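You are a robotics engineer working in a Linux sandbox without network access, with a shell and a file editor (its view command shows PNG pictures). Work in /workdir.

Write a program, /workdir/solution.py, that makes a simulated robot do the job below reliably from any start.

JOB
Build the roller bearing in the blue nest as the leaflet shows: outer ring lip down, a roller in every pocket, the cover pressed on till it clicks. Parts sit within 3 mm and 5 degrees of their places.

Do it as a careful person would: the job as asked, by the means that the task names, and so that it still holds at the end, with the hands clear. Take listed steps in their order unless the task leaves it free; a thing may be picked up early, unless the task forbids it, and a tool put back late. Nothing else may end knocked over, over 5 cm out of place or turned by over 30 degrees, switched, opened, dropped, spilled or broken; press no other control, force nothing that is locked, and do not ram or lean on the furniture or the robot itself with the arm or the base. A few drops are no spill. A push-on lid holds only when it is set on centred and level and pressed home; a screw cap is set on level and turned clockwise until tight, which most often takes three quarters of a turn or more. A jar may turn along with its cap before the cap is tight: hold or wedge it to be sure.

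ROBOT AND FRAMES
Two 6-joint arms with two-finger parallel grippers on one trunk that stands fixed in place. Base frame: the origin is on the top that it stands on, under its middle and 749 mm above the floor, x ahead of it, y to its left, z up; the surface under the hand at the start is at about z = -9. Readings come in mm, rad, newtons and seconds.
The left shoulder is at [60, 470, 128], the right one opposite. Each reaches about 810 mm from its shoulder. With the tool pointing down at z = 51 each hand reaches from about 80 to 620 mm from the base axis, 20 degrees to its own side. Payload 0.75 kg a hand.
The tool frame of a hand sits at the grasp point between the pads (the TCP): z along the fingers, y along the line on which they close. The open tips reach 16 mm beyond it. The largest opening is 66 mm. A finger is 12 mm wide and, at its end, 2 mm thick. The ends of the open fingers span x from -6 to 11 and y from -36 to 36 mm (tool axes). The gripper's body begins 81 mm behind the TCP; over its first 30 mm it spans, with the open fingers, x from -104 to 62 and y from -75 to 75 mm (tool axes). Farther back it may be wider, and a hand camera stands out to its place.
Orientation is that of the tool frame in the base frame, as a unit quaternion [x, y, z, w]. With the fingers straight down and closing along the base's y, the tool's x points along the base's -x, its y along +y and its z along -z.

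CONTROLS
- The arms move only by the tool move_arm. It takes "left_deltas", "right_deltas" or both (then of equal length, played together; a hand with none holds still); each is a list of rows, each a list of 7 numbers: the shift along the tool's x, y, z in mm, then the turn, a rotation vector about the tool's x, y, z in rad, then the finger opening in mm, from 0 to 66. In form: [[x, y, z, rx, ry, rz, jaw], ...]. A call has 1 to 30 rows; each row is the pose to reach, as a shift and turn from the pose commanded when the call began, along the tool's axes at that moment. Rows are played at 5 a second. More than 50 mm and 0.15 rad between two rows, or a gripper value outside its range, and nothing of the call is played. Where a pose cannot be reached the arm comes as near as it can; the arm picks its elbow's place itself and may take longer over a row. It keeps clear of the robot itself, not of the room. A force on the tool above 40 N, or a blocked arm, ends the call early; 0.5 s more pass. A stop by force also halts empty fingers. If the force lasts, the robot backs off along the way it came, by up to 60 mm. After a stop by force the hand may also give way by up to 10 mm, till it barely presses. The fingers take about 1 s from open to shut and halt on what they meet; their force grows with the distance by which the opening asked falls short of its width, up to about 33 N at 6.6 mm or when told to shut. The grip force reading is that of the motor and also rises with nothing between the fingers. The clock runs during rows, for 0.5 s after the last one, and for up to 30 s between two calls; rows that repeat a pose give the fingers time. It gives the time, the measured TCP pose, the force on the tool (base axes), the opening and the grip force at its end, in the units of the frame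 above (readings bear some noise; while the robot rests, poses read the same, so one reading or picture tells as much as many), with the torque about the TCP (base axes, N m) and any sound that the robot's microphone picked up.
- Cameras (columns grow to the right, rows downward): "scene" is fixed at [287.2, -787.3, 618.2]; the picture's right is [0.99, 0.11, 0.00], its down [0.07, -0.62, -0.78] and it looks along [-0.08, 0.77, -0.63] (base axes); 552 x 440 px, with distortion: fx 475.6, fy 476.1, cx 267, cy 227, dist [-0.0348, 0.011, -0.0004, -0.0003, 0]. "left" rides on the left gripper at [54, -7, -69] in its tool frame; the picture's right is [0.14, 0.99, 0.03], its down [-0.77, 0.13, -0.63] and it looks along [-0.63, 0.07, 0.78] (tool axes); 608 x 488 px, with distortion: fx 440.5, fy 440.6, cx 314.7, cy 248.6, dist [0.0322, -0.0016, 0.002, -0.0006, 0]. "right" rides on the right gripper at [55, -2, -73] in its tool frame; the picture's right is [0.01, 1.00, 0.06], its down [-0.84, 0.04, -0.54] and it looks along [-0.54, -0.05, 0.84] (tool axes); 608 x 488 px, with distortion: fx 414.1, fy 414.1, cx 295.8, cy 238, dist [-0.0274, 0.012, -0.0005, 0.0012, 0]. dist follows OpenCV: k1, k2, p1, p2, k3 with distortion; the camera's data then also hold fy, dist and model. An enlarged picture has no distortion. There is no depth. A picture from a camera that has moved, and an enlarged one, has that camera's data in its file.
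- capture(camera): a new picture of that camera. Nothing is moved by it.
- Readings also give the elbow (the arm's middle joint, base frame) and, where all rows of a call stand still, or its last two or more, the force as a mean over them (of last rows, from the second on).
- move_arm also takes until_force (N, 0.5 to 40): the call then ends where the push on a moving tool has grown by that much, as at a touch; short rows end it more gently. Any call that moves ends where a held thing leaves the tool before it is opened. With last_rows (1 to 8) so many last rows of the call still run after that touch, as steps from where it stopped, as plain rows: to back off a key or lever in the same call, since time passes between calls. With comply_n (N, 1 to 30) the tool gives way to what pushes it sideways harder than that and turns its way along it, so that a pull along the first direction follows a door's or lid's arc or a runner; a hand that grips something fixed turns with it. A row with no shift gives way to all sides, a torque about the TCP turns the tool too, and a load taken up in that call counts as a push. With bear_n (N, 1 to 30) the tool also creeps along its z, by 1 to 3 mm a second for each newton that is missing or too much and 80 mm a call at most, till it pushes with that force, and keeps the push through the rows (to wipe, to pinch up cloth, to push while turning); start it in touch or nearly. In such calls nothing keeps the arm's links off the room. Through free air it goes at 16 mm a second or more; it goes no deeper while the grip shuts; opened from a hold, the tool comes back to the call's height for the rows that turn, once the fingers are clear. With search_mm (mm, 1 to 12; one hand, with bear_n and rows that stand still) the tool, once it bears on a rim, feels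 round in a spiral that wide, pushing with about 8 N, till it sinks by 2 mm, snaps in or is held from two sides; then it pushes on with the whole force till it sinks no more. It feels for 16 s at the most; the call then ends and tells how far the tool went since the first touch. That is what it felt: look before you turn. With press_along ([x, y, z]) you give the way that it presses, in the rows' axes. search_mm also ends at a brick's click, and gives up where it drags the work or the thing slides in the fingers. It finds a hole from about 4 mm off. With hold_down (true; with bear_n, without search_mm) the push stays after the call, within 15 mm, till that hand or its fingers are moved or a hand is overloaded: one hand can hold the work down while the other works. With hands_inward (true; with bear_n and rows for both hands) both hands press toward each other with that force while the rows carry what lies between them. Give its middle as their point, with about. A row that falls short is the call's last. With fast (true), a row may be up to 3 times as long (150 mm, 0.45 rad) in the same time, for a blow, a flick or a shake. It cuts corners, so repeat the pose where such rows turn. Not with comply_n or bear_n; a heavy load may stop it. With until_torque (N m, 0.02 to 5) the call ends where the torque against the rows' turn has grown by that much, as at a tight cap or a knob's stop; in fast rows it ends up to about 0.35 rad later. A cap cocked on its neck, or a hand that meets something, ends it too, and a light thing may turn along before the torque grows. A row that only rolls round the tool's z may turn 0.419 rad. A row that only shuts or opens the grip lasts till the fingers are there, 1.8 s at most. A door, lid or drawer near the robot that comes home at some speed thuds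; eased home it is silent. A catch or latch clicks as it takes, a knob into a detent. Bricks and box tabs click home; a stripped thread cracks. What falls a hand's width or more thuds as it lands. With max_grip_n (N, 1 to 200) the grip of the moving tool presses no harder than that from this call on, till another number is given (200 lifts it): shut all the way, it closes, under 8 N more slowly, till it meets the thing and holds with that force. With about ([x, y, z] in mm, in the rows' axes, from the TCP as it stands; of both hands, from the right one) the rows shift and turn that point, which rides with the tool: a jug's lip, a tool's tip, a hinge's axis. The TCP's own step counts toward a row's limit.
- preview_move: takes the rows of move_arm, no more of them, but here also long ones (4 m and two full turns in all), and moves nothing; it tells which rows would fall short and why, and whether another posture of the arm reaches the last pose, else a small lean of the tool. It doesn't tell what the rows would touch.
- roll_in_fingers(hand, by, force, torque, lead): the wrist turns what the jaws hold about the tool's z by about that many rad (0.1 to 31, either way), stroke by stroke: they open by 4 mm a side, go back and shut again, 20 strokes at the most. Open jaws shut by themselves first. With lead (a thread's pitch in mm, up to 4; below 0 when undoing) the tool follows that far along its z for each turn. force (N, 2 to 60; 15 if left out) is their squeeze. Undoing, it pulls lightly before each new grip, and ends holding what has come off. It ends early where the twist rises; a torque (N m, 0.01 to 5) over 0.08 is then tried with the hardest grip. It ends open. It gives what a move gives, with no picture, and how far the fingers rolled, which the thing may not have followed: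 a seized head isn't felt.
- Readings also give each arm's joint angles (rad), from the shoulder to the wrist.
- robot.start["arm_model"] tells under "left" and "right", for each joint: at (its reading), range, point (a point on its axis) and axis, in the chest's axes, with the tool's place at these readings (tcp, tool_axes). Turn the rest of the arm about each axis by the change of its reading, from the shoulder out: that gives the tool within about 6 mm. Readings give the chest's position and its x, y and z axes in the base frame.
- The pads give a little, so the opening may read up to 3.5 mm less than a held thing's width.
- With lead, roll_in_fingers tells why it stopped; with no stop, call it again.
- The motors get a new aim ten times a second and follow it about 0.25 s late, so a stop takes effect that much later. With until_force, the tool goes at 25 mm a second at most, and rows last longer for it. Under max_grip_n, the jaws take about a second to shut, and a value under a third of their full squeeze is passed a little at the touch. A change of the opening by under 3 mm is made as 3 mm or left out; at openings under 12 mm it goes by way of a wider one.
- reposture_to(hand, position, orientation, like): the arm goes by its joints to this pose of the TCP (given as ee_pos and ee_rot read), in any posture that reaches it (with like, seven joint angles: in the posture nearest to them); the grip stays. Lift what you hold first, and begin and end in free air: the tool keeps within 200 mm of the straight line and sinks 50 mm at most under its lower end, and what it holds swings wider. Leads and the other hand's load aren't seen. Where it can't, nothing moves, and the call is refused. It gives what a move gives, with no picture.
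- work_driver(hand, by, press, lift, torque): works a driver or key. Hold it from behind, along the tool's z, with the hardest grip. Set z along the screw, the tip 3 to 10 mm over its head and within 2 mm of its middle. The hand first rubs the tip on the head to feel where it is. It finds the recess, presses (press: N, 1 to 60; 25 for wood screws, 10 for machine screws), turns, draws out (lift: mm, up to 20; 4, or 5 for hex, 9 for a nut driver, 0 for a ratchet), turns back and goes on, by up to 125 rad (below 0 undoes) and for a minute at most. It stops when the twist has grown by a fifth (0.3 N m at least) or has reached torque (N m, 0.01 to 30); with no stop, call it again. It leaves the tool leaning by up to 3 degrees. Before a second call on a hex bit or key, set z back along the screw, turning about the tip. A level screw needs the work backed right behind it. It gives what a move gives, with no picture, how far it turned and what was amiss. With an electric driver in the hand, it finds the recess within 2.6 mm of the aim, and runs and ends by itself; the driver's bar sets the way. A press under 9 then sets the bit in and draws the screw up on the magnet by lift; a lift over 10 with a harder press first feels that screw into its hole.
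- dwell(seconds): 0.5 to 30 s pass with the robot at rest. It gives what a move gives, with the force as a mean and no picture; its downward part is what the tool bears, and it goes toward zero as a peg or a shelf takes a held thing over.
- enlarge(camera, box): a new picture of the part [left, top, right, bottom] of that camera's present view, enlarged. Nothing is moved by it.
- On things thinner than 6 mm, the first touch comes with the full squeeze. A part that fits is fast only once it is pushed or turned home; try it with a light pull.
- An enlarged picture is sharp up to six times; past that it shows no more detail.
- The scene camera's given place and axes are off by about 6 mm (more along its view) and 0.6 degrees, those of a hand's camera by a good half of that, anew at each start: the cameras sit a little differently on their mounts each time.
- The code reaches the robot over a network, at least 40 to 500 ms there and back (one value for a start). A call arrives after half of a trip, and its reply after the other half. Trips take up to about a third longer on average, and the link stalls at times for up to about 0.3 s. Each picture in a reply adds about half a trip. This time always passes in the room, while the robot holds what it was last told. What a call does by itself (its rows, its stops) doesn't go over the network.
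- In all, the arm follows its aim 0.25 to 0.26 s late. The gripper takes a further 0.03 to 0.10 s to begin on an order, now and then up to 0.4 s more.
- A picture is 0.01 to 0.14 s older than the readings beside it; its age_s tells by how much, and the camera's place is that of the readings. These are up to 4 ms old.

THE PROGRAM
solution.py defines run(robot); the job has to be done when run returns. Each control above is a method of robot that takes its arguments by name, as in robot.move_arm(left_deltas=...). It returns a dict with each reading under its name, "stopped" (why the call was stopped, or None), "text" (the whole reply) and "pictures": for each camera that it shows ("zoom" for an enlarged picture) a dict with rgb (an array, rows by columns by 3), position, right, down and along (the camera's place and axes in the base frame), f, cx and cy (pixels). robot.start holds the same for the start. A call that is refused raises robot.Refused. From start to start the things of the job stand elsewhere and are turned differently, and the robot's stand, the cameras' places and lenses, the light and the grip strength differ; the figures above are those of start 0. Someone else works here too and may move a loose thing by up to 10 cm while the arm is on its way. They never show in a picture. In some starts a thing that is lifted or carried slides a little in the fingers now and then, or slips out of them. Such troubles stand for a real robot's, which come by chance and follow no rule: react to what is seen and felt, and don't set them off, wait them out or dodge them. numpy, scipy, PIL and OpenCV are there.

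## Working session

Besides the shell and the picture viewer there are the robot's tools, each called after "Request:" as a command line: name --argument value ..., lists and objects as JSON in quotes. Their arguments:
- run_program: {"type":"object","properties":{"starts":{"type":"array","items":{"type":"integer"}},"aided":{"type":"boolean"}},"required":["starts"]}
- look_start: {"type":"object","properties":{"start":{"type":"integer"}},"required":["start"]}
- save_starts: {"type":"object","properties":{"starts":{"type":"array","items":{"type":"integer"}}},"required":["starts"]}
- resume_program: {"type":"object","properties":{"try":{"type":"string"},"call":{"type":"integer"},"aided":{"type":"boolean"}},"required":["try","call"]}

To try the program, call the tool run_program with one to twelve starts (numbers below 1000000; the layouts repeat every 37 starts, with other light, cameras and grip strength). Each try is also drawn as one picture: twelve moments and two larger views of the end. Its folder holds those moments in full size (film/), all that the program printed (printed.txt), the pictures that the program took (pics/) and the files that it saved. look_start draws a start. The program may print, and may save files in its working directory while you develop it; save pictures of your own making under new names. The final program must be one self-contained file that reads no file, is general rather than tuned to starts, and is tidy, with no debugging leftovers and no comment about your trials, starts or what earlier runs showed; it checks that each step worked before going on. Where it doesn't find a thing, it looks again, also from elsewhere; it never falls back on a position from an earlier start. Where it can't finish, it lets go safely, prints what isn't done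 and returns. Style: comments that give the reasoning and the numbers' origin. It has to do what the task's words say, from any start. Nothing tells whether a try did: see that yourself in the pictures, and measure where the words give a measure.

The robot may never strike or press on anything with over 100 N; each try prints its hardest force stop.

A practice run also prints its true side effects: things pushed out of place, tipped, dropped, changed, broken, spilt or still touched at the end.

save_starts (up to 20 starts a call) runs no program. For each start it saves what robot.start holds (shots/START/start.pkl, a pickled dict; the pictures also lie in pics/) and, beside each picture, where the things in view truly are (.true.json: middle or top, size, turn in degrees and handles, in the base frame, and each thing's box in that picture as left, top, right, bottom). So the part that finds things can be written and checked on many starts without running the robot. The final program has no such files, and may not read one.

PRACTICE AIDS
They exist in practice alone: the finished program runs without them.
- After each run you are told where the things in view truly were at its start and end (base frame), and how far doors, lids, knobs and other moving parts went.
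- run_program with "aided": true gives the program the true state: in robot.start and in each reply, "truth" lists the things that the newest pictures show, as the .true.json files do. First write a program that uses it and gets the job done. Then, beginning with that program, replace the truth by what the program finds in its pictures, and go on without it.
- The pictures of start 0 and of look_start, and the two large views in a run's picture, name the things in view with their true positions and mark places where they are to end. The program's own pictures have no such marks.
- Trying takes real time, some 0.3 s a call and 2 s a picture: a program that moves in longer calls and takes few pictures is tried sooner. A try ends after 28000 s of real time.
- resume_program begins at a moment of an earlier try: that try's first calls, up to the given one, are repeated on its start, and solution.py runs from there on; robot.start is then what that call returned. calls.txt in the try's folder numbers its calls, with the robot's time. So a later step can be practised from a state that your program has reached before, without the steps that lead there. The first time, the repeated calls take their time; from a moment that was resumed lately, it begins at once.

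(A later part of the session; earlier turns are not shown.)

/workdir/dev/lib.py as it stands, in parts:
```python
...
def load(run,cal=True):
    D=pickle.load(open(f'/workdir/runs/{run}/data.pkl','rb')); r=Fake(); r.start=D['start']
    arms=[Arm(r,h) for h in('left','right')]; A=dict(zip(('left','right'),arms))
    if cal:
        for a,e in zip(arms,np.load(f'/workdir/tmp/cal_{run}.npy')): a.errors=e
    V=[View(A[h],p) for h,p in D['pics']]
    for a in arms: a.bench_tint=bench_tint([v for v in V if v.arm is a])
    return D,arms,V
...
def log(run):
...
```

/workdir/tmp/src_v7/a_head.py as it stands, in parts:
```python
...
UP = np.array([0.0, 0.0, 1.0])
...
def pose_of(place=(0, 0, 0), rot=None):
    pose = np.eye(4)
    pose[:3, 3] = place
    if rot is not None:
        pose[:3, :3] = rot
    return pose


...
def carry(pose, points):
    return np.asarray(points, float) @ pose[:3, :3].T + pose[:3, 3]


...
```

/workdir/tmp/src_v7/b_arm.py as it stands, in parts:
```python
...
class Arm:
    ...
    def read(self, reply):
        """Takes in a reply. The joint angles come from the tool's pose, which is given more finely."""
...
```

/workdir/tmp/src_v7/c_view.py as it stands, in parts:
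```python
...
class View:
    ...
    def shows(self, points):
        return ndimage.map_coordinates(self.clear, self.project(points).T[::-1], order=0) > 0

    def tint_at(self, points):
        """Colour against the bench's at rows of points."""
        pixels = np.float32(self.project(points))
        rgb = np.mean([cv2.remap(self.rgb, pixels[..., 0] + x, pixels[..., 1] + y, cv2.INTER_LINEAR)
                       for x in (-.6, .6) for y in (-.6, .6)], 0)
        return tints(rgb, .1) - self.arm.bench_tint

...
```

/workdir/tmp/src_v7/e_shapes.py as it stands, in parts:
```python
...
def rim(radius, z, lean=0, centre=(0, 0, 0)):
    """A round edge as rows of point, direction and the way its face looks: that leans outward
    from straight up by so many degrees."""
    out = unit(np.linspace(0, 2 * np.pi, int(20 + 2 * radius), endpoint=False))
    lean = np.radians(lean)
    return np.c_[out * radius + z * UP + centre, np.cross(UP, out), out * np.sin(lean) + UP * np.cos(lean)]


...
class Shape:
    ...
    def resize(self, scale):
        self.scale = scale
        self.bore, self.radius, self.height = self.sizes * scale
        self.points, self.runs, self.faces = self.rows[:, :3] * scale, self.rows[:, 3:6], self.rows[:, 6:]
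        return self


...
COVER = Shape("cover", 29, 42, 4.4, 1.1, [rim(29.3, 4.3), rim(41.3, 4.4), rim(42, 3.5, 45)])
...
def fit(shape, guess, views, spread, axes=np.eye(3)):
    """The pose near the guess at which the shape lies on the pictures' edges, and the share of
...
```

```bash
cd /workdir && cat src/a_head.py src/f_bench.py; cat build.sh; cat dev/ed.py; head -30 runs/038_start2034/calls.txt
```

```text
"""Builds the roller bearing in the blue nest.

Both hands' cameras first survey the bench. Making their pictures agree on its stains calibrates
the arms, and the parts are found by laying their round edges on the pictures' edges. They go in
as the leaflet shows: outer ring (lip down), cage, ten rollers, cover (pressed till it clicks),
inner ring. Each is measured before it is taken, in the fingers, and in its seat. After a step that
went wrong the robot frees its hand, looks round and plans that step anew.

Lengths are in mm, forces in N. A fit's "support" is the share of a shape's edge points that the
pictures confirm: 0.6 or more for a part in plain view, about 0.3 for a chance likeness. The
thresholds on it lie in between, lower for shapes with few or half hidden edges.
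"""
from collections import namedtuple
from functools import cached_property
from itertools import product

import cv2
import numpy as np
from scipy import ndimage
from scipy.spatial import cKDTree
from scipy.spatial.transform import Rotation

UP = np.array([0.0, 0.0, 1.0])
# The grippers' largest opening.
OPEN = 66.0
# The middle between the fingertips' ends in the tool frame, as the hands' cameras show it.
TIP = np.array([2.8, 0.0, 15.7])


class Trouble(Exception):
    """A step did not turn out as it should."""


# ---------------------------------------------------------------- geometry

def rot_z(a):
    c, s = np.cos(a), np.sin(a)
    return np.array([[c, -s, 0], [s, c, 0], [0, 0, 1.0]])


def rot_y(a):
    c, s = np.cos(a), np.sin(a)
    return np.array([[c, 0, s], [0, 1.0, 0], [-s, 0, c]])


def rot_of(vector):
    return cv2.Rodrigues(np.asarray(vector, float))[0]


def turn_of(rot):
    return Rotation.from_matrix(rot).as_rotvec()


def pose_of(place=(0, 0, 0), rot=None):
    pose = np.eye(4)
    pose[:3, 3] = place
    if rot is not None:
        pose[:3, :3] = rot
    return pose


def inverse(pose):
    return pose_of(-pose[:3, :3].T @ pose[:3, 3], pose[:3, :3].T)


def carry(pose, points):
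    return np.asarray(points, float) @ pose[:3, :3].T + pose[:3, 3]


def shifted(pose, by):
    return pose_of(pose[:3, 3] + by, pose[:3, :3])


def at_height(pose, z):
    return shifted(pose, UP * (z - pose[2, 3]))


def nudged(pose, step):
    """The pose shifted by step[:3] and turned about its own origin by step[3:]."""
    return pose_of(pose[:3, 3] + step[:3], rot_of(step[3:6]) @ pose[:3, :3])


def step_between(a, b):
    return np.r_[b[:3, 3] - a[:3, 3], turn_of(b[:3, :3] @ a[:3, :3].T)]


def lean_of(pose):
    return np.arccos(np.clip(pose[2, 2], -1, 1))


def heading(vector):
    return np.arctan2(vector[1], vector[0])


def unit(angle):
    return np.stack([np.cos(angle), np.sin(angle), np.zeros_like(angle)], -1)


def wrap(angle, period=2 * np.pi):
    return (angle + period / 2) % period - period / 2


def apart(a, b):
    """Distance seen from above."""
    d = np.asarray(a)[..., :2] - np.asarray(b)[..., :2]
    return np.hypot(d[..., 0], d[..., 1])


def tool_rot(yaw, lean=0.0):
    """Fingers down, the camera looking toward yaw; lean swings the fingertips that way."""
    return rot_z(yaw) @ rot_y(np.pi - lean)


def finger(side, jaw, backs):
    """Corners of a finger's sections, backs mm behind its end, in the tool frame: it is a wedge
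    with an end of 10 by 1.5 mm."""
    return np.array([TIP + [x * (5 + .27 * back), side * (jaw / 2 + y), -back]
                     for back in backs for x in (-1, 0, 1) for y in (.06 * back, 1.5 + .43 * back)])


def blur(image, sigma):
    return cv2.GaussianBlur(image, (0, 0), sigma)


def vertex(before, at, after):
    """Where the parabola through three neighbouring values peaks."""
    return (before - after) / (2 * np.minimum(before + after - 2 * at, -1e-9))


# ---------------------------------------------------------------- what stands on the bench

class Part:
    """A part as last measured, with its seat once it is in the bearing."""

    def __init__(self, shape, pose, support=1.0, seat=None):
        self.shape, self.pose, self.support, self.seat = shape, pose, support, seat

    @property
    def place(self):
        return self.pose[:3, 3]

    def points(self):
        return carry(self.pose, self.shape.points[::2])


# How far a first guess at a part that stands on something may be off: mm in x, y, z, rad about them.
STANDING, SLIDING = (3, 3, 2, .001, .001, .1), (3, 3, .02, .001, .001, .1)
# The bench ends at a wall that is at least this far ahead.
WALL = 620


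def sheet(xs, ys, z, gap=5):
    """Points all over a level rectangle."""
    spans = [np.linspace(low, high, int((high - low) / gap) + 2) for low, high in (xs, ys)]
    return np.stack(np.meshgrid(*spans, z), -1).reshape(-1, 3)


def column(centre, radius, low, high):
    return np.concatenate([rim(radius, z, 0, (*centre[:2], 0))[::5, :3] for z in np.arange(high, low, -20)])


def outside_box(points, low, high):
    """Distance from a box; below zero inside it."""
    beyond = np.maximum(low - points, points - high)
    return np.linalg.norm(np.maximum(beyond, 0), axis=-1) + np.minimum(beyond.max(-1), 0)


def hand_clearance(tool, jaws, obstacles):
    """How far the fingers, between two openings, and the hand's body stay from the obstacles."""
    local = carry(inverse(tool), obstacles) - TIP
    local[:, 1] = abs(local[:, 1])
    back = np.clip(-local[:, 2:], 0, 70)
    fingers = outside_box(local, [-5, jaws[0] / 2, -90] + back * [-.27, .06, 0],
                          [5, jaws[1] / 2 + 1.5, 0] + back * [.27, .43, 0])
    # The fingers' rail, the camera, and the box on the other side, from the fingertips.
    boxes = np.array([[[-33, -78, -220], [28, 78, -85]], [[20, -22, -110], [66, 22, -78]],
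                      [[-120, -30, -160], [0, 30, -102]]])
    lowest = carry(tool, TIP)[2] + np.min(boxes * tool[2, :3], 1).sum(1).min()
    return fingers.min(), min(lowest, *(outside_box(local, *box).min() for box in boxes))


class Bench:
    """Where the nest, the parts and everything in their way stand."""

    def __init__(self, arms, views):
        # The loose parts, those in the bearing, and where one was wrongly thought to be.
        self.parts, self.fitted, self.ghosts = [], [], []
        # Points on the cover's rest, and where the fingertips have met something unforeseen.
        self.rest, self.felt = np.zeros((0, 3)), []
        self.whole = Grid((-160, -620), (WALL, 580), 1.0)
        self.nest = self.find_nest(views)
        scale, grid = NEST.scale, Grid((-160, -620), (700, 620), 2.0)
        green, yellow, light = (tint_map(views, grid, 13, channel) for channel in range(3))
        degrees = np.radians(np.arange(-90, 90))
        # The red holder is 230 by 96 mm and 15 high, the nest's plate 136 mm square.
        self.holder = likely_patches(np.float32(green < -.7), grid, (230 * scale, 96 * scale), 10,
                                     degrees[::2])[0][0]
        near = grid_round(self.nest[:3, 3], 110, 2.0)
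        self.nest[:3, :3] = likely_patches(np.clip(-tint_map(views, near, 11, 1), .1, .3), near,
                                           (136 * scale,) * 2, 8, degrees[45:135])[0][0][:3, :3]
        # The leaflet, 424 mm wide, faces the robot from beyond the nest. Its lowest strip is
        # sought, as the rest rises, by 1.4 mm for each mm, and is smeared in the map.
        paper = np.clip(-green, .04, .14) * (green > -.7) + np.clip(light, 0, .4) / 4
        self.leaflet = likely_patches(paper * (grid.points[..., 0] > 340), grid, (60, 424 * scale), 30,
                                      degrees[65:116])[0][0] @ pose_of((-30, 0, 0))
        tabs = carry(self.nest, [(x * scale, y * scale, -3) for x in (-48, 48) for y in (-78, 78)])
        # The robot's own pole and its arms stand on round feet: their middles and radii.
        self.feet = [((0, 0), 53)] + [(arm.shoulder, 100) for arm in arms]
        page = sheet((0, 200), (-220 * scale, 220 * scale), 0, 8)
        self.fixed = np.concatenate([
            carry(self.holder, sheet((-115, 115), (-48, 48), 15) * scale),
            carry(self.nest, np.r_[sheet((-68, 68), (-68, 68), 0, 4) * scale, NEST.points[::2]]),
            carry(self.leaflet, page + (1.4 * page[:, :1] + 5) * UP),
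            *(sheet((-8, 8), (-8, 8), 0) + tab for tab in tabs),
            column((0, 0), 53, 0, 55), column((0, 0), 38, 55, 400),
            *(column(a.shoulder, *sizes) for a in arms for sizes in ((100, 0, 15), (85, 0, 85), (55, 85, 200)))])
        # Spots to set a part down on: in front of the robot, where the bench's colour shows.
        bare = cv2.blur(np.float32((abs(green + .05) < .25) & (abs(yellow) < .16)), (25, 25)) > .9
        spots = np.pad(grid.points[::10, ::10][bare[::10, ::10]], ((0, 0), (0, 1)))
        self.spots = spots[outside_box(spots[:, :2], np.array([120, -480]), np.array([480, 480])) <= 0]
        self.take_stock(views, self.whole)

    def find_nest(self, views):
        """The nest's pose. Its black seat also gives the scale, which all parts share."""
        found = []
        for scale in (.96, 1, 1.04):
            NEST.resize(scale)
            found += [fit(NEST, p, views, STANDING) for p in likely_poses(NEST, views, self.whole, [12], 2)]
        pose = max(found, key=lambda f: f[1])[0]
        scales, supports = np.arange(.92, 1.085, .01), []
        for scale in scales:
            NEST.resize(scale)
            supports.append(fit(NEST, pose, views, STANDING)[1])
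        if max(supports) < .5:
            raise Trouble("the nest was not found")
        for shape in SHAPES:
            shape.resize(np.average(scales, weights=np.maximum(np.array(supports) - .8 * max(supports), 0)))
        return fit(NEST, pose, views, STANDING)[0]

    def loose(self, shape):
        """The loose parts of that kind, the best seen first."""
        kinds = (ROLLER, LYING) if shape in (ROLLER, LYING) else (shape,)
        return sorted((p for p in self.parts if p.shape in kinds), key=lambda p: -p.support)

    def free_seats(self, shape):
        return [s for s in SEATS[ROLLER if shape is LYING else shape] if all(p.seat is not s for p in self.fitted)]

    def seat_pose(self, seat):
        return self.nest @ pose_of(seat * NEST.scale)

    def strays(self):
        """Loose rollers in the way of the bearing."""
        return [p for p in self.loose(ROLLER) if self.free_seats(ROLLER) and p.support > .42
                and apart(p.place, self.nest[:3, 3]) < OUTER.radius + p.shape.radius + 3]

    def count_rollers(self, view):
        """Sees which pockets are filled: a roller's end has the ring's steel colour and its own
        rim, where an empty pocket shows brass or the nest's blue."""
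        warmth = np.diff(tints(view.rgb)[..., :2])[..., 0]

        def colours(*rims):
            points = carry(self.nest, np.concatenate(rims)[:, :3] * NEST.scale)
            return ndimage.map_coordinates(warmth, view.project(points).T[::-1], order=1)

        steel = np.median(colours(rim(46.2, 31)))
        self.fitted = [p for p in self.fitted if p.shape is not ROLLER]
        scores = []  #DBG
        for seat in SEATS[ROLLER]:
            pose, support = fit(ROLLER, self.seat_pose(seat), [view], (.3, .3, .5, .001, .001, .001))
            unlike = np.mean(abs(colours(rim(3, 23, 0, seat), rim(5.5, 23, 0, seat)) - steel))
            scores.append(int(100 * (support - unlike)))  #DBG
            if support - unlike > .25:
                self.fitted.append(Part(ROLLER, pose, seat=seat))
        note('  pockets', sum(s > 25 for s in scores), scores)  #DBG

    def assembly(self):
        """The edges of the nest with what shows of the bearing so far."""
        hidden = () if self.free_seats(COVER) else (CAGE, ROLLER)
        rims = [p.shape.rows + np.r_[p.seat, np.zeros(6)] for p in self.fitted if p.shape not in hidden]
        return Shape("bearing", *OUTER.sizes, 0, rims or [NEST.rows]).resize(NEST.scale)

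    def vacant(self, shape, place):
        """False where something else is known to be, whose edges a part could be mistaken in."""
        def within(pose, *half):
            return all(abs(carry(inverse(pose), place)[:2]) < half)

        (x, y, _), radius = carry(inverse(self.leaflet), place), shape.radius
        in_pocket = shape is ROLLER and any(apart(place, self.seat_pose(s)[:3, 3]) < 2 for s in SEATS[ROLLER])
        others = self.parts + [p for p in self.fitted if p.place[2] + p.shape.height > place[2] + 6
                               and not (in_pocket and p.shape is CAGE)]
        raised = within(self.holder, 108, 42) or within(self.nest, 62, 62)
        return (not (x > 20 - radius and abs(y) < 225 + x / 2)
                and all(apart(place, middle) > size + radius - 7 for middle, size in self.feet)
                and self.whole.margin(place) > 10 and place[2] > (3 if raised else -4)
                and all(not p.shape.bore + 3 - radius < apart(place, p.place) < p.shape.radius + radius - 5
                        and not (p.shape is ROLLER and apart(place, p.place) < 12) for p in others))

    def take_stock(self, views, grid):
        """Finds the loose parts on the grid anew. Doubtful ones are kept, and for a while those
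        that did not show this time, as each is looked at closely before it is taken."""
        nest = self.nest[:3, 3]
        former = [p for p in self.parts if grid.margin(p.place) > p.shape.radius + 10]
        self.parts = [p for p in self.parts if p not in former]
        # The nest and its tabs, the rest and the holder offer heights up to 18 mm to stand on.
        levels = [0, 6, 12, 18]
        for kinds, least in (({OUTER: levels}, .4), ({COVER: levels}, .45), ({CAGE: levels}, .35),
                             ({INNER: levels}, .45), ({ROLLER: [0, 4, 8, 12, 16], LYING: [0, 13]}, .3)):
            lacking = len(self.free_seats([*kinds][0])) - sum(p.support > .5 for p in self.loose([*kinds][0]))
            searches = [(shape, views, grid, feet) for shape, feet in kinds.items()]
            if self.fitted and grid.margin(nest) > 0:
                # What slipped over the bearing may lie on top of it, or in it where few views reach.
                searches += [(shape, views, grid_round(nest, 60), nest[2] + np.arange(6, 32, 5)) for shape in kinds]
                searches += [(LYING, [view], grid_round(nest, 34), [nest[2]])
                             for view in best_views(INNER, self.nest, views) if LYING in kinds]
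            found = [self.measure(shape, pose, looks) for shape, looks, area, feet in searches if lacking > 0
                     for pose in self.guesses(shape, looks, area, feet, lacking) if self.vacant(shape, pose[:3, 3])]
            found.sort(key=lambda p: -p.support)
            if found and found[0].shape.bore and found[0].support < .55:
                leaning = [(p.shape, *fit_leaning(p.shape, p.pose, views)) for p in found[:4]]
                found += [self.measure(shape, pose, views) for shape, pose, support in leaning
                          if support > max(.48, found[0].support + .08)]
            found += [Part(p.shape, p.pose, min(p.support - .05, least + .07)) for p in former if p.shape in kinds]
            for part in sorted(found, key=lambda p: -p.support):
                if part.support > least and lacking > 0 and self.vacant(part.shape, part.place):
                    # A doubtful one leaves room for its rivals.
                    lacking -= 1 if part.support > .55 else .4
                    self.parts.append(part)
                    note('found', part.shape.name, part.place, part.support, *['tilt', np.degrees(lean_of(part.pose))] * int(lean_of(part.pose) > .03))  #DBG
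                    if part.shape is COVER and not len(self.rest):
                        self.find_rest(views, part.place)

    def measure(self, shape, guess, views):
        """The loose part near the guess, with what speaks against it taken off its support."""
        pose, support = fit(shape, guess, views, STANDING)
        if support < .25:
            return Part(shape, pose, support)
        # Heights show poorly, so it is put on the bench where there is nothing else to stand on,
        # and a lying roller also where it is near the level of the bench or the nest.
        level = self.nest[2, 3] * (pose[2, 3] > 6 and apart(pose[:3, 3], self.nest[:3, 3]) < 90)
        alone = apart(np.r_[self.fixed, self.rest], pose[:3, 3]).min() > 20
        levelled = not shape.bore and (alone or shape is LYING and abs(pose[2, 3] - level) < 4)
        if levelled:
            view, level = best_views(shape, guess, views)[0], level * (not alone)
            top = view.cast(view.project(carry(pose, shape.height * UP)), level + shape.height)
            guess = pose_of(top - shape.height * UP, pose[:3, :3])
            pose, support = best_fit(shape, jittered(guess) if shape is LYING else [guess], views, SLIDING)
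        x, y, z = place = pose[:3, 3]
        # The bench's edges, what stands beyond them and the bearing's top easily pass for a roller,
        # and it takes several views to tell how far off a thing is.
        misgivings = (sum(apart(place, ghost) < 8 for ghost in self.ghosts)
                      + (not shape.bore and (abs(y) > 520 or x < -80 or z > 20))
                      + max(3 - len(best_views(shape, pose, views)), 0) * (.2 if levelled else .5))
        return Part(shape, pose, support - doubt(shape, pose, views) - .15 * misgivings)

    def guesses(self, shape, views, grid, feet, count):
        """Poses worth measuring where count parts of that shape are sought."""
        if shape is not LYING:
            return likely_poses(shape, views, grid, feet, 4 + 3 * count)
        # A lying roller has few edges, but mirrors the ceiling in a band of 21 by 10 mm that is
        # less green than the bench and lighter than the plates under the robot's feet.
        poses, others, yaws = [], cKDTree(np.r_[self.rest, self.fixed]), np.radians(np.arange(0, 180, 6))
        for foot in feet:
            pale = -tint_map(views, grid, foot + 13, 0)
            pale = np.clip(pale, -.05, .25) * (ndimage.maximum_filter(pale, 3) < .6)
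            light = np.minimum(tint_map(views, grid, foot + 13, 2), .3)
            poses += [at_height(pose, foot) for image, most, least in ((pale, 60, .05), (light, 20, .35))
                      for pose, contrast in likely_patches(image, grid, (21, 10), 4, yaws, most)
                      if contrast > least and others.query(pose[:3, 3] + (foot + 8) * UP)[0] > 5]
        return poses

    def find_rest(self, views, place):
        """The two wooden rails under the cover: 104 mm long, 8 wide, 44 over both."""
        grid = grid_round(place, 90)
        wood = np.float32(tint_map(views, grid, 12, 0) < -.17)
        wood[abs(apart(grid.points, place) - 35.5 * COVER.scale) < 8] = .3
        rest = likely_patches(wood, grid, (104, 8), 5, np.radians(np.arange(0, 180, 3)), split=18)[0][0]
        # The cover hides where they end, so they are taken to stand out on either side of it.
        ends = carry(inverse(rest), place)[0] + np.array([-66, 66])
        self.rest = carry(rest, np.concatenate([sheet(ends, (y - 4, y + 4), 12, 3) for y in (-18, 18)]))

    def obstacles(self, place, reach, *spared):
        """Points on all that stands within reach of the place."""
        parts = [p for p in self.parts + self.fitted if p not in spared]
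        wall = sheet((0, 400), (-600, 600), WALL, 25)[:, ::-1]
        points = np.concatenate([self.fixed, self.rest, wall] + self.felt + [p.points() for p in parts])
        return np.r_[points[apart(points, place) < reach], [-1e3 * UP]]

#!/bin/bash
cd /workdir
if [ "$1" = final ]; then cat src/[a-z]_*.py | grep -v '#DBG' > solution.py; else cat src/[a-z]_*.py dev/hooks.py $@ > solution.py; fi
python3 -c "import solution"
def sub(f,a,b):
    f='/workdir/src/'+f+'.py'; s=open(f).read(); assert s.count(a)==1,(f,a,s.count(a)); open(f,'w').write(s.replace(a,b))
def between(f,a,b,new):
    f='/workdir/src/'+f+'.py'; s=open(f).read(); assert s.count(a)==1,(f,a,s.count(a)); i=s.index(a); j=s.index(b,i) if b else len(s); open(f,'w').write(s[:i]+new+s[j:])
1 2.8 s move_arm
2 5.9 s move_arm
3 8.6 s move_arm
4 8.8 s capture
5 11.9 s move_arm
6 12.0 s capture
7 15.1 s move_arm
8 15.2 s capture
9 18.2 s move_arm
10 18.4 s capture
11 21.2 s move_arm
12 21.3 s capture
13 23.9 s move_arm
14 24.1 s capture
15 26.4 s move_arm
16 26.6 s capture
17 29.1 s move_arm
18 29.2 s capture
19 31.6 s move_arm
20 31.7 s capture
21 34.0 s move_arm
22 34.1 s capture
23 36.3 s move_arm
24 36.5 s capture
25 38.3 s move_arm
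26 38.5 s capture
27 40.4 s move_arm
28 40.6 s capture
29 42.6 s move_arm
30 42.8 s capture
```

```bash
cd /workdir && python3 -c "
import cv2,numpy as np
ims=[cv2.imread(f'runs/038_start2034/pics/{n}_zoom.png') for n in (449,462)]
print([i.shape for i in ims])
h=min(i.shape[0] for i in ims)
cv2.imwrite('tmp/m1.png',np.hstack([cv2.resize(i,(int(i.shape[1]*h/i.shape[0]),h)) for i in ims]))
"; cat dev/hooks.py; cat src/b_arm.py
```

```text
[(486, 608, 3), (486, 608, 3)]


import pickle, traceback
np.set_printoptions(suppress=True, linewidth=200, precision=2)
LOG = dict(views=[], sends=[])
def fmt(x):
    if isinstance(x, (list, tuple)): return '[' + ' '.join(fmt(y) for y in x) + ']'
    if isinstance(x, np.ndarray): return '[' + ' '.join('%.1f' % y for y in x.ravel()) + ']'
    if isinstance(x, (float, np.floating)): return '%.2f' % x
    return str(x)
NOTES = []
def note(*a):
    NOTES.append(' '.join(['%3d' % len(LOG['views']), *map(fmt, a)]))
    open('notes.txt', 'a').write(NOTES[-1] + '\n')
_init = View.__init__
def init(self, arm, picture):
    _init(self, arm, picture)
    LOG['views'].append(dict(hand=arm.hand, width=arm.width, info=None, pic={k: v for k, v in picture.items() if k != 'rgb'}))
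View.__init__ = init
_read = Arm.read
def read(self, reply):
    _read(self, reply)
    LOG['sends'].append((self.hand, len(LOG['views']), self.q, self.width, self.force, reply['text']))
    odd = [l for l in reply['text'].split('\n') if l and not l.startswith(('left_', 'right_', 'time_s', 'chest'))]
    odd = [l for l in odd if any(w in l for w in ('reach', 'heard', 'ound', 'click', 'thud', 'topp', 'short', 'left the', 'clear of'))]
    if odd and len(LOG['sends']) > 2: note('   !', self.hand, ' | '.join(odd)[:260])
Arm.read = read
_follow = Arm.follow
LOG['follows'] = []
def follow(self, path, hold=1, free=True, **o):
    before, q0 = self.slack.copy(), self.q.copy()
    r = _follow(self, path, hold, free, **o)
    LOG['follows'].append((self.hand, free, r, len(path), before, self.slack.copy(), q0, path[-1], self.q.copy(), self.load, np.copy(getattr(self, 'grit', 1))))
    return r
Arm.follow = follow
_job = Job.__init__
def job(self, robot):
    _job(self, robot); LOG['job'] = self
Job.__init__ = job
_run = run
def run(robot):
    try: _run(robot)
    except Trouble as t: print("GAVE UP", t)
    except Exception: print(traceback.format_exc()[-900:])
    j = LOG['job']
    print('fitted', j.bench and len(j.bench.fitted), 'click', j.clicked, 'circles', sum(' circle ' in n for n in NOTES), 'presses', sum(' press 6 3' in n for n in NOTES), 'stops', sum('passed its limit' in n for n in NOTES))
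    for n in [n for n in NOTES if 'TROUBLE' in n][:8]: print(n.replace('TROUBLE ', ''))
    pickle.dump(dict(views=LOG['views'], sends=LOG['sends'], follows=LOG['follows'], start=dict(robot.start),
                     errors=[a.errors for a in j.arms], scale=NEST.scale, nest=j.bench and j.bench.nest), open('log.pkl', 'wb'))

# ---------------------------------------------------------------- the arms

class Arm:
    """One arm: its kinematics, its calibration and moves that allow for joint friction.

    Poses are true poses in the bench frame (the base frame with z = 0 on the bench)
    unless they are called nominal, which is what the motors read.
    """

    # Spread of the unknowns that the survey finds: six joint zeros (rad), the foot's shift
    # (mm) and lean (rad), the camera's shift (mm) and turn (rad) on its bracket.
    SPREAD = np.array([.015, .01, .01, .05, .05, .05, 2, 2, 2, .005, .005, 3, 3, 3, .005, .005, .005])
    # The joints are springs (N mm per rad) with friction, both measured as the readings' lag behind
    # the aim. BAND is half the dead band of each, TRIFLE the change for which a joint is not set
    # going at all (rad).
    SPRING = np.array([43e3, 145e3, 400e3, 10e3, 37e3, 10e3])
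    BAND = np.array([.002, .005, .004, .001, .002, .003])
    TRIFLE = np.array([.0008, .002, .0015, .003, .003, .005])

    def __init__(self, robot, hand):
        self.robot, self.hand = robot, hand
        self.side = 1.0 if hand == "right" else -1.0
        model = robot.start["arm_model"][hand]
        shoulder, elbow, wrist = (np.array(model["point"][i], float) for i in (1, 3, 5))
        self.shoulder = shoulder + np.round(robot.start["chest position"])
        self.upper, self.fore = np.linalg.norm(elbow - shoulder), np.linalg.norm(wrist - elbow)
        self.palm = np.linalg.norm(model["tcp"] - wrist)
        out = unit(self.side * model["at"][0])
        self.crook = np.arctan2((elbow - shoulder) @ out, (elbow - shoulder)[2]) - model["at"][1]
        self.limits = np.delete(np.array(model["range"]), 2, axis=0)
        self.errors = np.zeros(len(self.SPREAD))
        # The part in the fingers, and its pose in the tool frame.
        self.part, self.hold = None, None
        self.slack, self.clicked = np.zeros(6), False
        self.read(robot.start)
        self.aim = self.aim_for(self.q, self.slack)
        self.jaw = OPEN
        self.lens = robot.start["pictures"][hand]
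        self.mount = inverse(self.forward(self.q)) @ camera_pose(self.lens)
        # From the survey: the bench's colour in this camera, and a view past the open fingers.
        self.bench_tint, self.sample = None, None

    def forward(self, q):
        """Nominal tool pose for six joint angles."""
        rot = rot_z(self.side * q[0]) @ rot_y(q[1])
        place = self.shoulder + (rot @ rot_y(self.crook))[:, 2] * self.upper
        rot = rot @ rot_y(q[2])
        place = place + rot[:, 2] * self.fore
        rot = rot @ rot_z(self.side * q[3]) @ rot_y(q[4]) @ rot_z(self.side * q[5])
        return pose_of(place + rot[:, 2] * self.palm, rot)

    def backward(self, pose):
        """Joint angles (elbow up, wrist unflipped) for a nominal tool pose."""
        wrist = pose[:3, 3] - pose[:3, 2] * self.palm - self.shoulder
        cosine = (wrist @ wrist - self.upper ** 2 - self.fore ** 2) / (2 * self.upper * self.fore)
        bend = np.arccos(np.clip(cosine, -1, 1))
        pitch = (np.arctan2(np.hypot(*wrist[:2]), wrist[2])
                 - np.arctan2(self.fore * np.sin(bend), self.upper + self.fore * np.cos(bend)))
        rest = (rot_z(heading(wrist)) @ rot_y(pitch + bend)).T @ pose[:3, :3]
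        return np.array([self.side * heading(wrist), pitch - self.crook, bend + self.crook,
                         self.side * heading(rest[:, 2]), lean_of(rest),
                         self.side * np.arctan2(rest[2, 1], -rest[2, 0])])

    def foot(self, errors):
        """The shift and lean of the whole arm under these errors."""
        rot = rot_of([errors[9], errors[10], 0])
        return pose_of(self.shoulder + errors[6:9] - rot @ self.shoulder, rot)

    def tool_at(self, q, errors=None):
        errors = self.errors if errors is None else errors
        return self.foot(errors) @ self.forward(q + errors[:6])

    def camera_at(self, q, errors=None):
        errors = self.errors if errors is None else errors
        return self.tool_at(q, errors) @ nudged(self.mount, errors[11:])

    def joints_for(self, pose):
        return self.backward(inverse(self.foot(self.errors)) @ pose) - self.errors[:6]

    @property
    def pose(self):
        return self.tool_at(self.q)

    @property
    def point(self):
        """The point that matters, in the tool frame: the held part's foot, else the fingertips."""
        return self.hold[:3, 3] if self.part else TIP

    @property
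    def load(self):
        return self.part.shape.weight if self.part else 0

    def miss(self, pose):
        """The shift of that point and the turn that would bring the tool to the pose."""
        return step_between(self.pose @ pose_of(self.point), pose @ pose_of(self.point))

    def read(self, reply):
        """Takes in a reply. The joint angles come from the tool's pose, which is given more finely."""
        rot = Rotation.from_quat(reply[self.hand + "_ee_rot"]).as_matrix()
        self.q = self.backward(pose_of(reply[self.hand + "_ee_pos"], rot))
        self.width = reply[self.hand + "_gripper_width"]
        self.force = np.array(reply[self.hand + "_contact_force"])  #DBG
        self.stopped = reply.get("stopped") or "fell short" * ("out of reach" in reply["text"])
        self.clicked |= any(line.startswith("heard") and ("snap" in line or "click" in line)
                            for line in reply["text"].splitlines())

    def send(self, aims, **options):
        """Plays joint aims, one a row unless that would pass a row's 50 mm or 0.15 rad. False if the
        robot cut the move short."""
        legs = list(zip([self.aim, *aims], aims))
        lengths = [np.linalg.norm(step_between(*map(self.forward, leg)).reshape(2, 3), axis=1) for leg in legs]
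        aims = [aim for leg, length in zip(legs, lengths)
                for aim in np.linspace(*leg, 2 + int(max(length / [49, .14])))[1:]]
        for first in range(0, len(aims), 30):
            back = inverse(self.forward(self.aim))
            steps = [back @ self.forward(aim) for aim in aims[first:first + 30]]
            rows = [[*map(float, s[:3, 3]), *map(float, turn_of(s[:3, :3])), float(self.jaw)]
                    for s in steps]
            self.read(self.robot.move_arm(**{self.hand + "_deltas": rows}, **options))
            self.aim = aims[first:first + 30][-1]
            if self.stopped:
                self.aim = self.aim_for(self.q, 0)
                break
        # The thinnest thing held is 7 mm thick.
        if self.part and (self.width < 3 or "left the tool" in self.stopped):
            name, self.part = self.part.shape.name, None
            raise Trouble(f"the {name} slipped out of the fingers")
        return not self.stopped

    def levers(self, q):
        """How far the point that matters goes for a turn of each joint: (3, 6), mm per rad."""
        here = carry(self.forward(q), self.point)
        return np.array([carry(self.forward(q + d), self.point) - here for d in np.eye(6) * 1e-5]).T / 1e-5

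    def aim_for(self, q, slack, push=0.0):
        """The aim under which the joints come to rest at q, having last turned toward slack,
        and push down with that force."""
        # The arm's own weight sags the shoulder and adds to its friction as it reaches out: by
        # 0.016 and 0.009 rad for the moment of a level upper arm, of which the forearm's is 0.6.
        reach = np.array([0, np.sin(q[1] + self.crook) + .6 * np.sin(q[1] + q[2]), 0, 0, 0, 0])
        return (q + slack * (self.BAND + .009 * reach) - .016 * reach
                + (self.load - push) * self.levers(q)[2] / self.SPRING)

    def follow(self, path, hold=1, free=True, **options):
        """Takes the joints along a path. In free air, what they miss it by corrects the
        reckoning of where they are aimed, which the readings do not tell."""
        turned_at, aims, moved = self.q, [], np.zeros(6, bool)
        for q in path:
            moving = abs(q - turned_at) > self.TRIFLE
            self.slack = np.where(moving, np.sign(q - turned_at), self.slack)
            turned_at, moved = np.where(moving, q, turned_at), moved | moving
            aims.append(np.where(moved, self.aim_for(q, self.slack), self.aim))
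        if not self.send(aims + aims[-1:] * hold, **options):
            return False
        if free:
            miss = (path[-1] - self.q) * moved
            self.aim = self.aim - miss + .5 * np.clip(miss, -4 * self.TRIFLE, 4 * self.TRIFLE)
        return True

    def move(self, *poses, speed=150.0, **options):
        """Straight lines through the poses, easing in and out; speed in mm/s."""
        poses = [self.pose, *poses]
        steps = [step_between(a, b) for a, b in zip(poses, poses[1:])]
        # Rows come five a second; 0.075 rad a row leaves room for the easing's peak.
        ends = np.cumsum([0] + [max(np.linalg.norm(s[:3]) * 5 / speed, np.linalg.norm(s[3:]) / .075, 1e-6)
                                for s in steps])
        count = max(2, int(np.ceil(ends[-1])))
        path = []
        for t in ends[-1] * (1 - np.cos(np.pi * np.arange(1, count + 1) / count)) / 2:
            i = min(np.searchsorted(ends, t), len(steps)) - 1
            path.append(self.joints_for(nudged(poses[i], steps[i] * (t - ends[i]) / (ends[i + 1] - ends[i]))))
        return self.follow(path, **options)

    def settle(self, pose, across=0.7, height=2.0, tries=10):
        """Corrects what is left of a move, in free air. The joints slip in jumps of about a
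        millimetre, so it may take several goes. It gives up where something blocks the way."""
        before, stalls = np.zeros(3), 0
        for left in range(tries, -1, -1):
            miss, turn = np.split(self.miss(pose), 2)
            far, askew = np.linalg.norm(miss), np.linalg.norm(turn) > .025
            if np.hypot(*miss[:2]) < across and abs(miss[2]) < height and not askew:
                return True
            stalls = stalls + 1 if far > 3.5 and np.linalg.norm(miss - before) < .4 * far else 0
            # Only half of a wide overshoot is taken back, or the hand could swing to and fro.
            share = .5 if far > 2.5 and miss @ before < 0 else 1
            before, goal = miss, self.joints_for(pose)
            if not askew:
                # The wrist is left alone, and the height if it will do: each joint adds its own jump.
                step = share * miss * [1, 1, abs(miss[2]) > .7 * height]
                goal = self.q + np.r_[np.linalg.solve(self.levers(self.q)[:, :3], step), 0, 0, 0]
            if not left or stalls == 2 or not self.follow([(self.q + goal) / 2, goal]):
                return False

    def bear(self, pose, push, circle=0.0):
        """Pushes down at the pose with that force, while the wrist leads the fingertips once
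        round a circle of that radius. The force is shared out among the joints' springs; an aim
        straight below the pose would make the fingers skid."""
        aim = self.aim_for(self.joints_for(pose), 0, push)
        rounds = [aim + np.r_[0, 0, 0, way] * circle / self.palm for way in unit(np.linspace(0, 8, 12)) if circle]
        return self.send([*np.linspace(self.aim, aim, 4)[1:], *rounds, aim, aim])

    def swing(self, start, end):
        """Poses from start to end round the shoulder, with the wrist rolling within its range."""
        polar, tilts = [], []
        for pose in (start, end):
            bearing, yaw = heading(pose[:3, 3] - self.shoulder), heading(pose[:3, 1]) - np.pi / 2
            polar.append([apart(pose[:3, 3], self.shoulder), bearing, pose[2, 3], wrap(yaw - bearing)])
            tilts.append(rot_z(-yaw) @ pose[:3, :3])
        shares, turn = np.linspace(0, 1, 13)[1:], turn_of(tilts[1] @ tilts[0].T)
        return [pose_of(self.shoulder * [1, 1, 0] + radius * unit(bearing) + z * UP,
                        rot_z(bearing + roll) @ rot_of(share * turn) @ tilts[0])
                for share, (radius, bearing, z, roll) in zip(shares, np.linspace(*polar, 13)[1:])]

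    def strain(self, pose):
        """A cost for holding the pose: infinite out of reach, and high near the arm's own foot and
        near full stretch, where it moves in larger jumps and its friction can read as a force
        that stops it."""
        q = self.joints_for(pose)
        spare = self.upper + self.fore - np.linalg.norm(pose[:3, 3] - pose[:3, 2] * self.palm - self.shoulder)
        room = np.min(np.minimum(q - self.limits[:, 0], self.limits[:, 1] - q))
        # The robot keeps the hand this far from the arm's foot, as preview_move tells.
        gap = apart(pose[:3, 3], self.shoulder) - 125 - 30 * min(abs(q[5]), 1)
        if spare < 8 or room < .04 or gap < 0:
            return np.inf
        return ((max(100 - spare, 0) / 27) ** 2 + (max(.3 - room, 0) / .2) ** 2 + (max(35 - gap, 0) / 10) ** 2
                + (q[5] / 2) ** 2)

    def set_jaw(self, jaw, **options):
        self.jaw = min(jaw, OPEN)
        return self.send([self.aim] * 2, **options)

    def look(self, at=None):
        """A picture of this hand's camera, enlarged to what holds the given points."""
        if at is not None:
            local = carry(inverse(self.camera_at(self.q)), at)
            pixels = local[:, :2] / local[:, 2:] * self.lens["f"] + [self.lens["cx"], self.lens["cy"]]
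            whole = np.array(self.lens["rgb"].shape[1::-1])
            low, high = np.clip([pixels.min(0) - 35, pixels.max(0) + 35], 0, whole)
            size = whole * max(.3, *(high - low) / whole)
            if size[0] < .9 * whole[0]:
                low = np.clip((low + high - size) / 2, 0, whole - size)
                box = np.r_[low, low + size].astype(int).tolist()
                return View(self, self.robot.enlarge(camera=self.hand, box=box)["pictures"]["zoom"])
        return View(self, self.robot.capture(camera=self.hand)["pictures"][self.hand])

    def over(self, radius, bearing, z, roll=0.0, lean=0.0):
        """A tool pose in polar terms about the shoulder; angles in degrees, toward the middle."""
        angle = self.side * np.radians(bearing)
        place = self.shoulder * [1, 1, 0] + radius * unit(angle) + z * UP
        return pose_of(place, tool_rot(angle + self.side * np.radians(roll), np.radians(lean)))
```

View /workdir/tmp/m1.png

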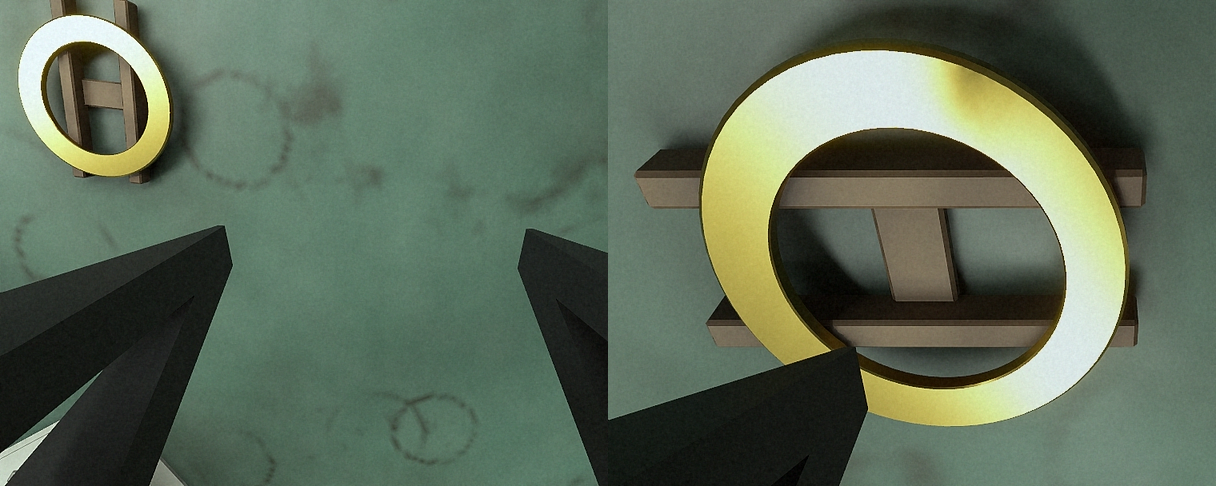

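```bash
cd /workdir && python3 -c "
import cv2,numpy as np
for n in (446,449,462):
    im=cv2.imread(f'runs/038_start2034/pics/{n}_zoom.png')[...,::-1].astype(float)
    b=cv2.GaussianBlur(im,(0,0),1.5)
    face=(b[...,1]>150)&(b[...,0]>.85*b[...,1])
    w=np.log(b[...,0]+6)-np.log(b[...,2]+6)
    print(n,face.sum(),np.percentile(w[face],[10,25,50,75,90]).round(2), 'green',np.percentile(b[...,1][face],[10,25,50,75,90]).round(), 'max',b.reshape(-1,3).max(0).round())
cv2.imwrite('tmp/m1.png',cv2.imread('runs/038_start2034/pics/446_zoom.png'))
"; ls dev; ls tmp | head -80
```

```text
446 59777 [-0.04  0.01  0.25  0.63  0.77] green [167. 193. 228. 230. 231.] max [220. 233. 232.]
449 12618 [-0.06 -0.04  0.03  0.34  0.72] green [153. 180. 215. 246. 247.] max [235. 249. 252.]
462 59051 [-0.05  0.01  0.25  0.6   0.76] green [170. 197. 230. 231. 232.] max [221. 235. 234.]
ba0.py
cam.py
drops.py
ed.py
hooks.py
kin.py
lib.py
resume.py
t_dip.py
t_fine.py
t_grip.py
t_hyst.py
t_noise.py
t_survey.py
t_wrist.py
007_start13_ba.pkl
007_start20_ba.pkl
007_start4_ba.pkl
an1.py
an2.py
area.py
b_013_start0.png
b_013_start1.png
b_013_start12.png
b_013_start13.png
b_013_start16.png
b_013_start17.png
b_013_start20.png
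b_013_start28.png
b_013_start33.png
b_013_start5.png
b_013_start6.png
b_013_start7.png
b_014_start22.png
b_014_start24.png
b_014_start31.png
b_014_start34.png
b_014_start35.png
b_014_start38.png
band.py
bench_013_start0.pkl
bench_013_start1.pkl
bench_013_start12.pkl
bench_013_start13.pkl
bench_013_start16.pkl
bench_013_start17.pkl
bench_013_start20.pkl
bench_013_start28.pkl
bench_013_start33.pkl
bench_013_start5.pkl
bench_013_start6.pkl
bench_013_start7.pkl
bench_014_start22.pkl
bench_014_start24.pkl
bench_014_start31.pkl
bench_014_start34.pkl
bench_014_start35.pkl
bench_014_start38.pkl
brass.py
cal.py
cal7.py
cal_007_start13.npy
cal_007_start20.npy
cal_007_start4.npy
cal_013_start0.npy
cal_013_start1.npy
cal_013_start12.npy
cal_013_start13.npy
cal_013_start16.npy
cal_013_start17.npy
cal_013_start20.npy
cal_013_start28.npy
cal_013_start33.npy
cal_013_start5.npy
cal_013_start6.npy
cal_013_start7.npy
cal_014_start22.npy
cal_014_start24.npy
cal_014_start31.npy
cal_014_start34.npy
cal_014_start35.npy
cal_014_start38.npy
cands.pkl
cands.py
cen.py
det.py
det2.py
det3.py
det4.py
dip.py
dip2.py
e1.py
e2.py
e3.py
e4.py
```

View /workdir/tmp/m1.png

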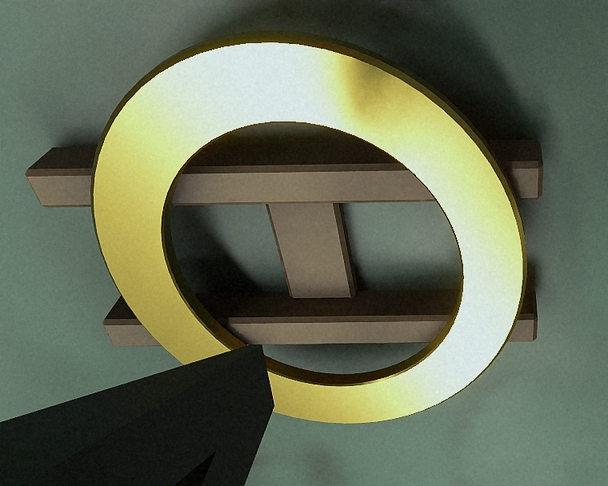

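```bash
cd /workdir && cat tmp/brass.py; for d in runs/03[0-7]_* runs/02[5-9]_*; do [ -f $d/notes.txt ] && awk -v d=$d '/TAKE cover/{f=1;next} f&&/ see /{print d, $0; f=0}' $d/notes.txt; done | awk '{print $(NF), $(NF-1), $1}' | sort -rn | head -20; cat dev/lib.py | head -60
```

```text
import sys,re; sys.path[:0]=['/workdir/dev']
from lib import *
R=[]
for d in sorted(glob.glob('/workdir/runs/02[234]_*'))+['/workdir/runs/026_start31']:
    run=d.split('/')[-1]; D=log(run); L=open(d+'/notes.txt').read().split('\n')
    i=[k for k,l in enumerate(L) if 'TAKE cover' in l][-1]
    ns=[int(l[:3]) for l in L[i:] if 'inspect' in l][:2]
    for n in ns:
        v=D['view'](n); t=v.tint_at(carry(D['nest'],rim(35.5,30.7)[None,:,:3]*D['scale']))[0]
        R.append(np.percentile(t[:,1]-t[:,0],[25,50,75]))
R=np.array(R); print(np.sort(R[:-2],0)[[0,1,2,3,27,-1]].T,R[-2:])
0.17 0.96 runs/035_start1013
0.17 0.89 runs/029_start68
0.14 0.88 runs/036_start1018
0 0.96 runs/029_start61
0 0.96 runs/027_start31
0 0.96 runs/025_start31
0 0.95 runs/037_start135
0 0.95 runs/036_start1019
0 0.95 runs/035_start1010
0 0.95 runs/035_start1001
0 0.95 runs/034_start98
0 0.95 runs/025_start24
0 0.95 runs/025_start22
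0 0.95 runs/025_start22
0 0.94 runs/037_start123
0 0.94 runs/036_start1022
0 0.94 runs/036_start1020
0 0.94 runs/036_start1007
0 0.94 runs/035_start1008
0 0.94 runs/034_start96
import glob,pickle,sys,time,types,numpy as np,cv2
sys.path[:0]=['/workdir/tmp']
from mont import mont,plot
np.set_printoptions(suppress=True,linewidth=200,precision=2)
S=types.ModuleType('S'); sys.modules['S']=S
for f in sorted(glob.glob('/workdir/src/[a-z]_*.py')): exec(compile(open(f).read(),f,'exec'),S.__dict__)
globals().update({k:v for k,v in S.__dict__.items() if not k.startswith('__')})
class Fake: pass
def load(run,cal=True):
    D=pickle.load(open(f'/workdir/runs/{run}/data.pkl','rb')); r=Fake(); r.start=D['start']
    arms=[Arm(r,h) for h in('left','right')]; A=dict(zip(('left','right'),arms))
    if cal:
        for a,e in zip(arms,np.load(f'/workdir/tmp/cal_{run}.npy')): a.errors=e
    V=[View(A[h],p) for h,p in D['pics']]
    for a in arms: a.bench_tint=bench_tint([v for v in V if v.arm is a])
    return D,arms,V
RUNS=sorted([f.split('/')[-2] for f in glob.glob('/workdir/runs/01[34]_start*/data.pkl')],key=lambda r:int(r.split('start')[1]))
def load7(run):
    D=pickle.load(open(f'/workdir/runs/{run}/data.pkl','rb')); r=Fake(); r.start=D['start']
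    arms=[Arm(r,h) for h in('left','right')]; A=dict(zip(('left','right'),arms))
    for a,e in zip(arms,np.load(f'/workdir/tmp/cal_{run}.npy')): a.errors=e
    V=[View(A[p['h']],p['pic']) for p in D['pics']]
    for v,p in zip(V,D['pics']): v.tag=p['tag']
    return D,arms,V
def note(*a): print(*[np.round(x,2).tolist() if isinstance(x,(np.ndarray,float,np.floating)) else x for x in a])
S.note=lambda *a:None
def log(run):
    D=pickle.load(open(f'/workdir/runs/{run}/log.pkl','rb')); r=Fake(); r.start=D['start']
    arms=[Arm(r,h) for h in('left','right')]; D['A']=dict(zip(('left','right'),arms))
    for a,e in zip(arms,D['errors']): a.errors=e
    for s in SHAPES: s.resize(D['scale'])
    fs=[f for f in sorted(glob.glob(f'/workdir/runs/{run}/pics/*.png'),key=lambda f:int(f.split('/')[-1].split('_')[0])) if '/000_' not in f]
    def view(n):
        d=D['views'][n-1]; v=View(D['A'][d['hand']],dict(d['pic'],rgb=cv2.imread(fs[n-1])[...,::-1])); v.width=d['width']; v.info=d['info']; return v
    D['view']=view; D['arms']=arms
    for a in arms: a.bench_tint=bench_tint([view(n) for n in range(1,47) if D['views'][n-1]['hand']==a.hand])
    return D
```

```bash
cd /workdir && cat > tmp/brass2.py <<'E'
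import sys,re,os; sys.path[:0]=['/workdir/dev']
from lib import *
R=[]
for d in sorted(glob.glob('/workdir/runs/029_*')+glob.glob('/workdir/runs/03[4-7]_*')):
    run=d.split('/')[-1]
    if not os.path.exists(d+'/log.pkl'): continue
    L=open(d+'/notes.txt').read().split('\n')
    I=[k for k,l in enumerate(L) if 'TAKE cover' in l]
    if not I: continue
    try: D=log(run)
    except Exception as e: print(run,e); continue
    def add(kind,n,pose):
        v=D['view'](n); P=carry(pose,rim(35.5,4.4)[None,:,:3]*D['scale']); t=v.tint_at(P)[0]
        R.append((kind,run,n,t,v.arm.bench_tint,v.shows(P[0]),fit(COVER,pose,[v],(2,2,2,.03,.03,.001))[1]))
    vec=lambda l:np.array(re.search(r'\[(.*?)\]',l).group(1).split(),float)
    i=I[0]; see=[l for l in L[i:] if ' see ' in l][0]
    add('rest',int(see[:3]),pose_of(vec(L[i])+vec(see)))
    seat=D['nest']@pose_of(26.3*D['scale']*UP)
    add('none',int([l for l in L[:i] if 'inspect' in l][-1][:3]),seat)
    for l in [l for l in L[I[-1]:] if 'inspect' in l][:2]: add('seat',int(l[:3]),seat)
pickle.dump(R,open('/workdir/tmp/brass.pkl','wb'))
E
time python3 tmp/brass2.py; python3 - <<'E'
import pickle,numpy as np
np.set_printoptions(suppress=True,linewidth=200,precision=2)
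R=pickle.load(open('/workdir/tmp/brass.pkl','rb'))
for kind in('rest','seat','none'):
    X=[(np.median(t[:,1]-t[:,0]),r,n,np.percentile(t[:,1]-t[:,0],[25,75,90]),np.percentile(np.exp(t[:,2]+b[2])-6,[10,50,75,90]),round(s,2)) for k,r,n,t,b,sh,s in R if k==kind]
    X.sort(key=lambda x:x[0]); print(kind,len(X))
    for x in X[:6]+X[-4:]: print('  %.2f'%x[0],*x[1:])
    print('  max of 75% lightness',sorted(round(x[4][2]) for x in X)[-8:])
E
```

```text
rest 49
  0.39 035_start1013 104 [0.02 0.83 0.86] [154.25 232.25 251.   251.5 ] 0.96
  0.43 029_start68 100 [0.03 0.96 0.99] [  0.    77.75 183.12 225.75] 0.92
  0.47 036_start1018 86 [0.02 1.1  1.15] [ 29.25 127.75 254.13 254.75] 0.89
  0.72 035_start1010 90 [0.24 0.9  0.96] [150.5  215.5  247.25 248.75] 0.94
  0.76 034_start105 86 [0.36 0.98 1.01] [ 71.   155.75 222.75 223.5 ] 0.93
  0.78 029_start42 93 [0.74 0.8  0.82] [45.5  64.   73.5  75.25] 0.93
  1.41 037_start148 111 [1.34 1.46 1.53] [ 0.   61.75 72.87 75.75] 0.9
  1.43 037_start127 129 [1.33 1.49 1.56] [50.5 58.5 63.  65.5] 0.92
  1.61 034_start79 86 [1.53 1.66 1.72] [43.5 63.  70.5 73. ] 0.91
  1.95 029_start74 86 [1.85 2.03 2.16] [51.   61.5  72.75 78.75] 0.92
  max of 75% lightness [197, 215, 216, 223, 247, 251, 251, 254]
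seat 98
  0.52 036_start1016 111 [0.11 0.86 0.89] [ 77.75 207.25 229.75 230.25] 0.92
  0.58 037_start127 131 [-0.03  1.2   1.26] [ 84.5  219.   244.75 245.5 ] 0.81
  0.70 029_start53 88 [0.21 1.05 1.08] [ 74.75 211.25 241.37 243.  ] 0.94
  0.71 034_start109 104 [0.33 0.83 0.88] [ 59.5  137.   227.13 238.  ] 0.95
  0.77 029_start42 96 [0.73 0.8  0.81] [ 54.5  63.   82.  108. ] 0.94
  0.77 029_start42 95 [0.72 0.8  0.82] [ 49.    54.    89.75 129.  ] 0.95
  1.58 034_start79 89 [1.52 1.66 1.74] [ 56.5   64.    79.62 102.75] 0.93
  1.59 029_start61 89 [1.5  1.67 1.75] [48.25 54.5  62.88 86.  ] 0.93
  1.65 034_start79 88 [1.55 1.72 1.79] [52.25 59.75 70.5  94.  ] 0.94
  2.07 029_start74 89 [1.94 2.17 2.28] [46.75 53.75 58.12 80.  ] 0.94
  max of 75% lightness [228, 230, 234, 237, 241, 241, 245, 246]
none 49
  0.11 034_start96 92 [0.04 0.75 1.18] [28.25 58.25 74.25 85.75] 0.57
  0.13 035_start1006 101 [0.02 0.61 1.3 ] [ 7.   58.5  74.25 90.75] 0.58
  0.13 037_start127 128 [0.07 0.57 0.86] [ 35.    79.    89.37 115.5 ] 0.56
  0.15 036_start1025 89 [0.01 0.5  0.95] [ 13.5   51.25  76.25 145.5 ] 0.54
  0.15 029_start42 92 [0.05 0.64 1.02] [ 37.25  70.75  95.87 114.25] 0.44
  0.16 037_start142 124 [0.11 0.57 0.82] [15.  59.5 71.5 91.5] 0.51
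  0.36 035_start1003 93 [0.26 0.89 1.14] [14.5 63.5 82.  98. ] 0.57
  0.37 035_start1010 89 [0.26 0.77 1.23] [ 11.75  62.75  81.25 108.  ] 0.54
  0.39 037_start153 132 [0.25 1.14 1.47] [ 18.    72.25 101.13 132.25] 0.58
  0.39 036_start1024 89 [0.22 0.81 1.2 ] [ 34.    76.25  88.62 102.  ] 0.56
  max of 75% lightness [94, 96, 98, 100, 101, 103, 104, 111]
real	1m0.819s
user	0m52.519s
sys	0m6.835s
```

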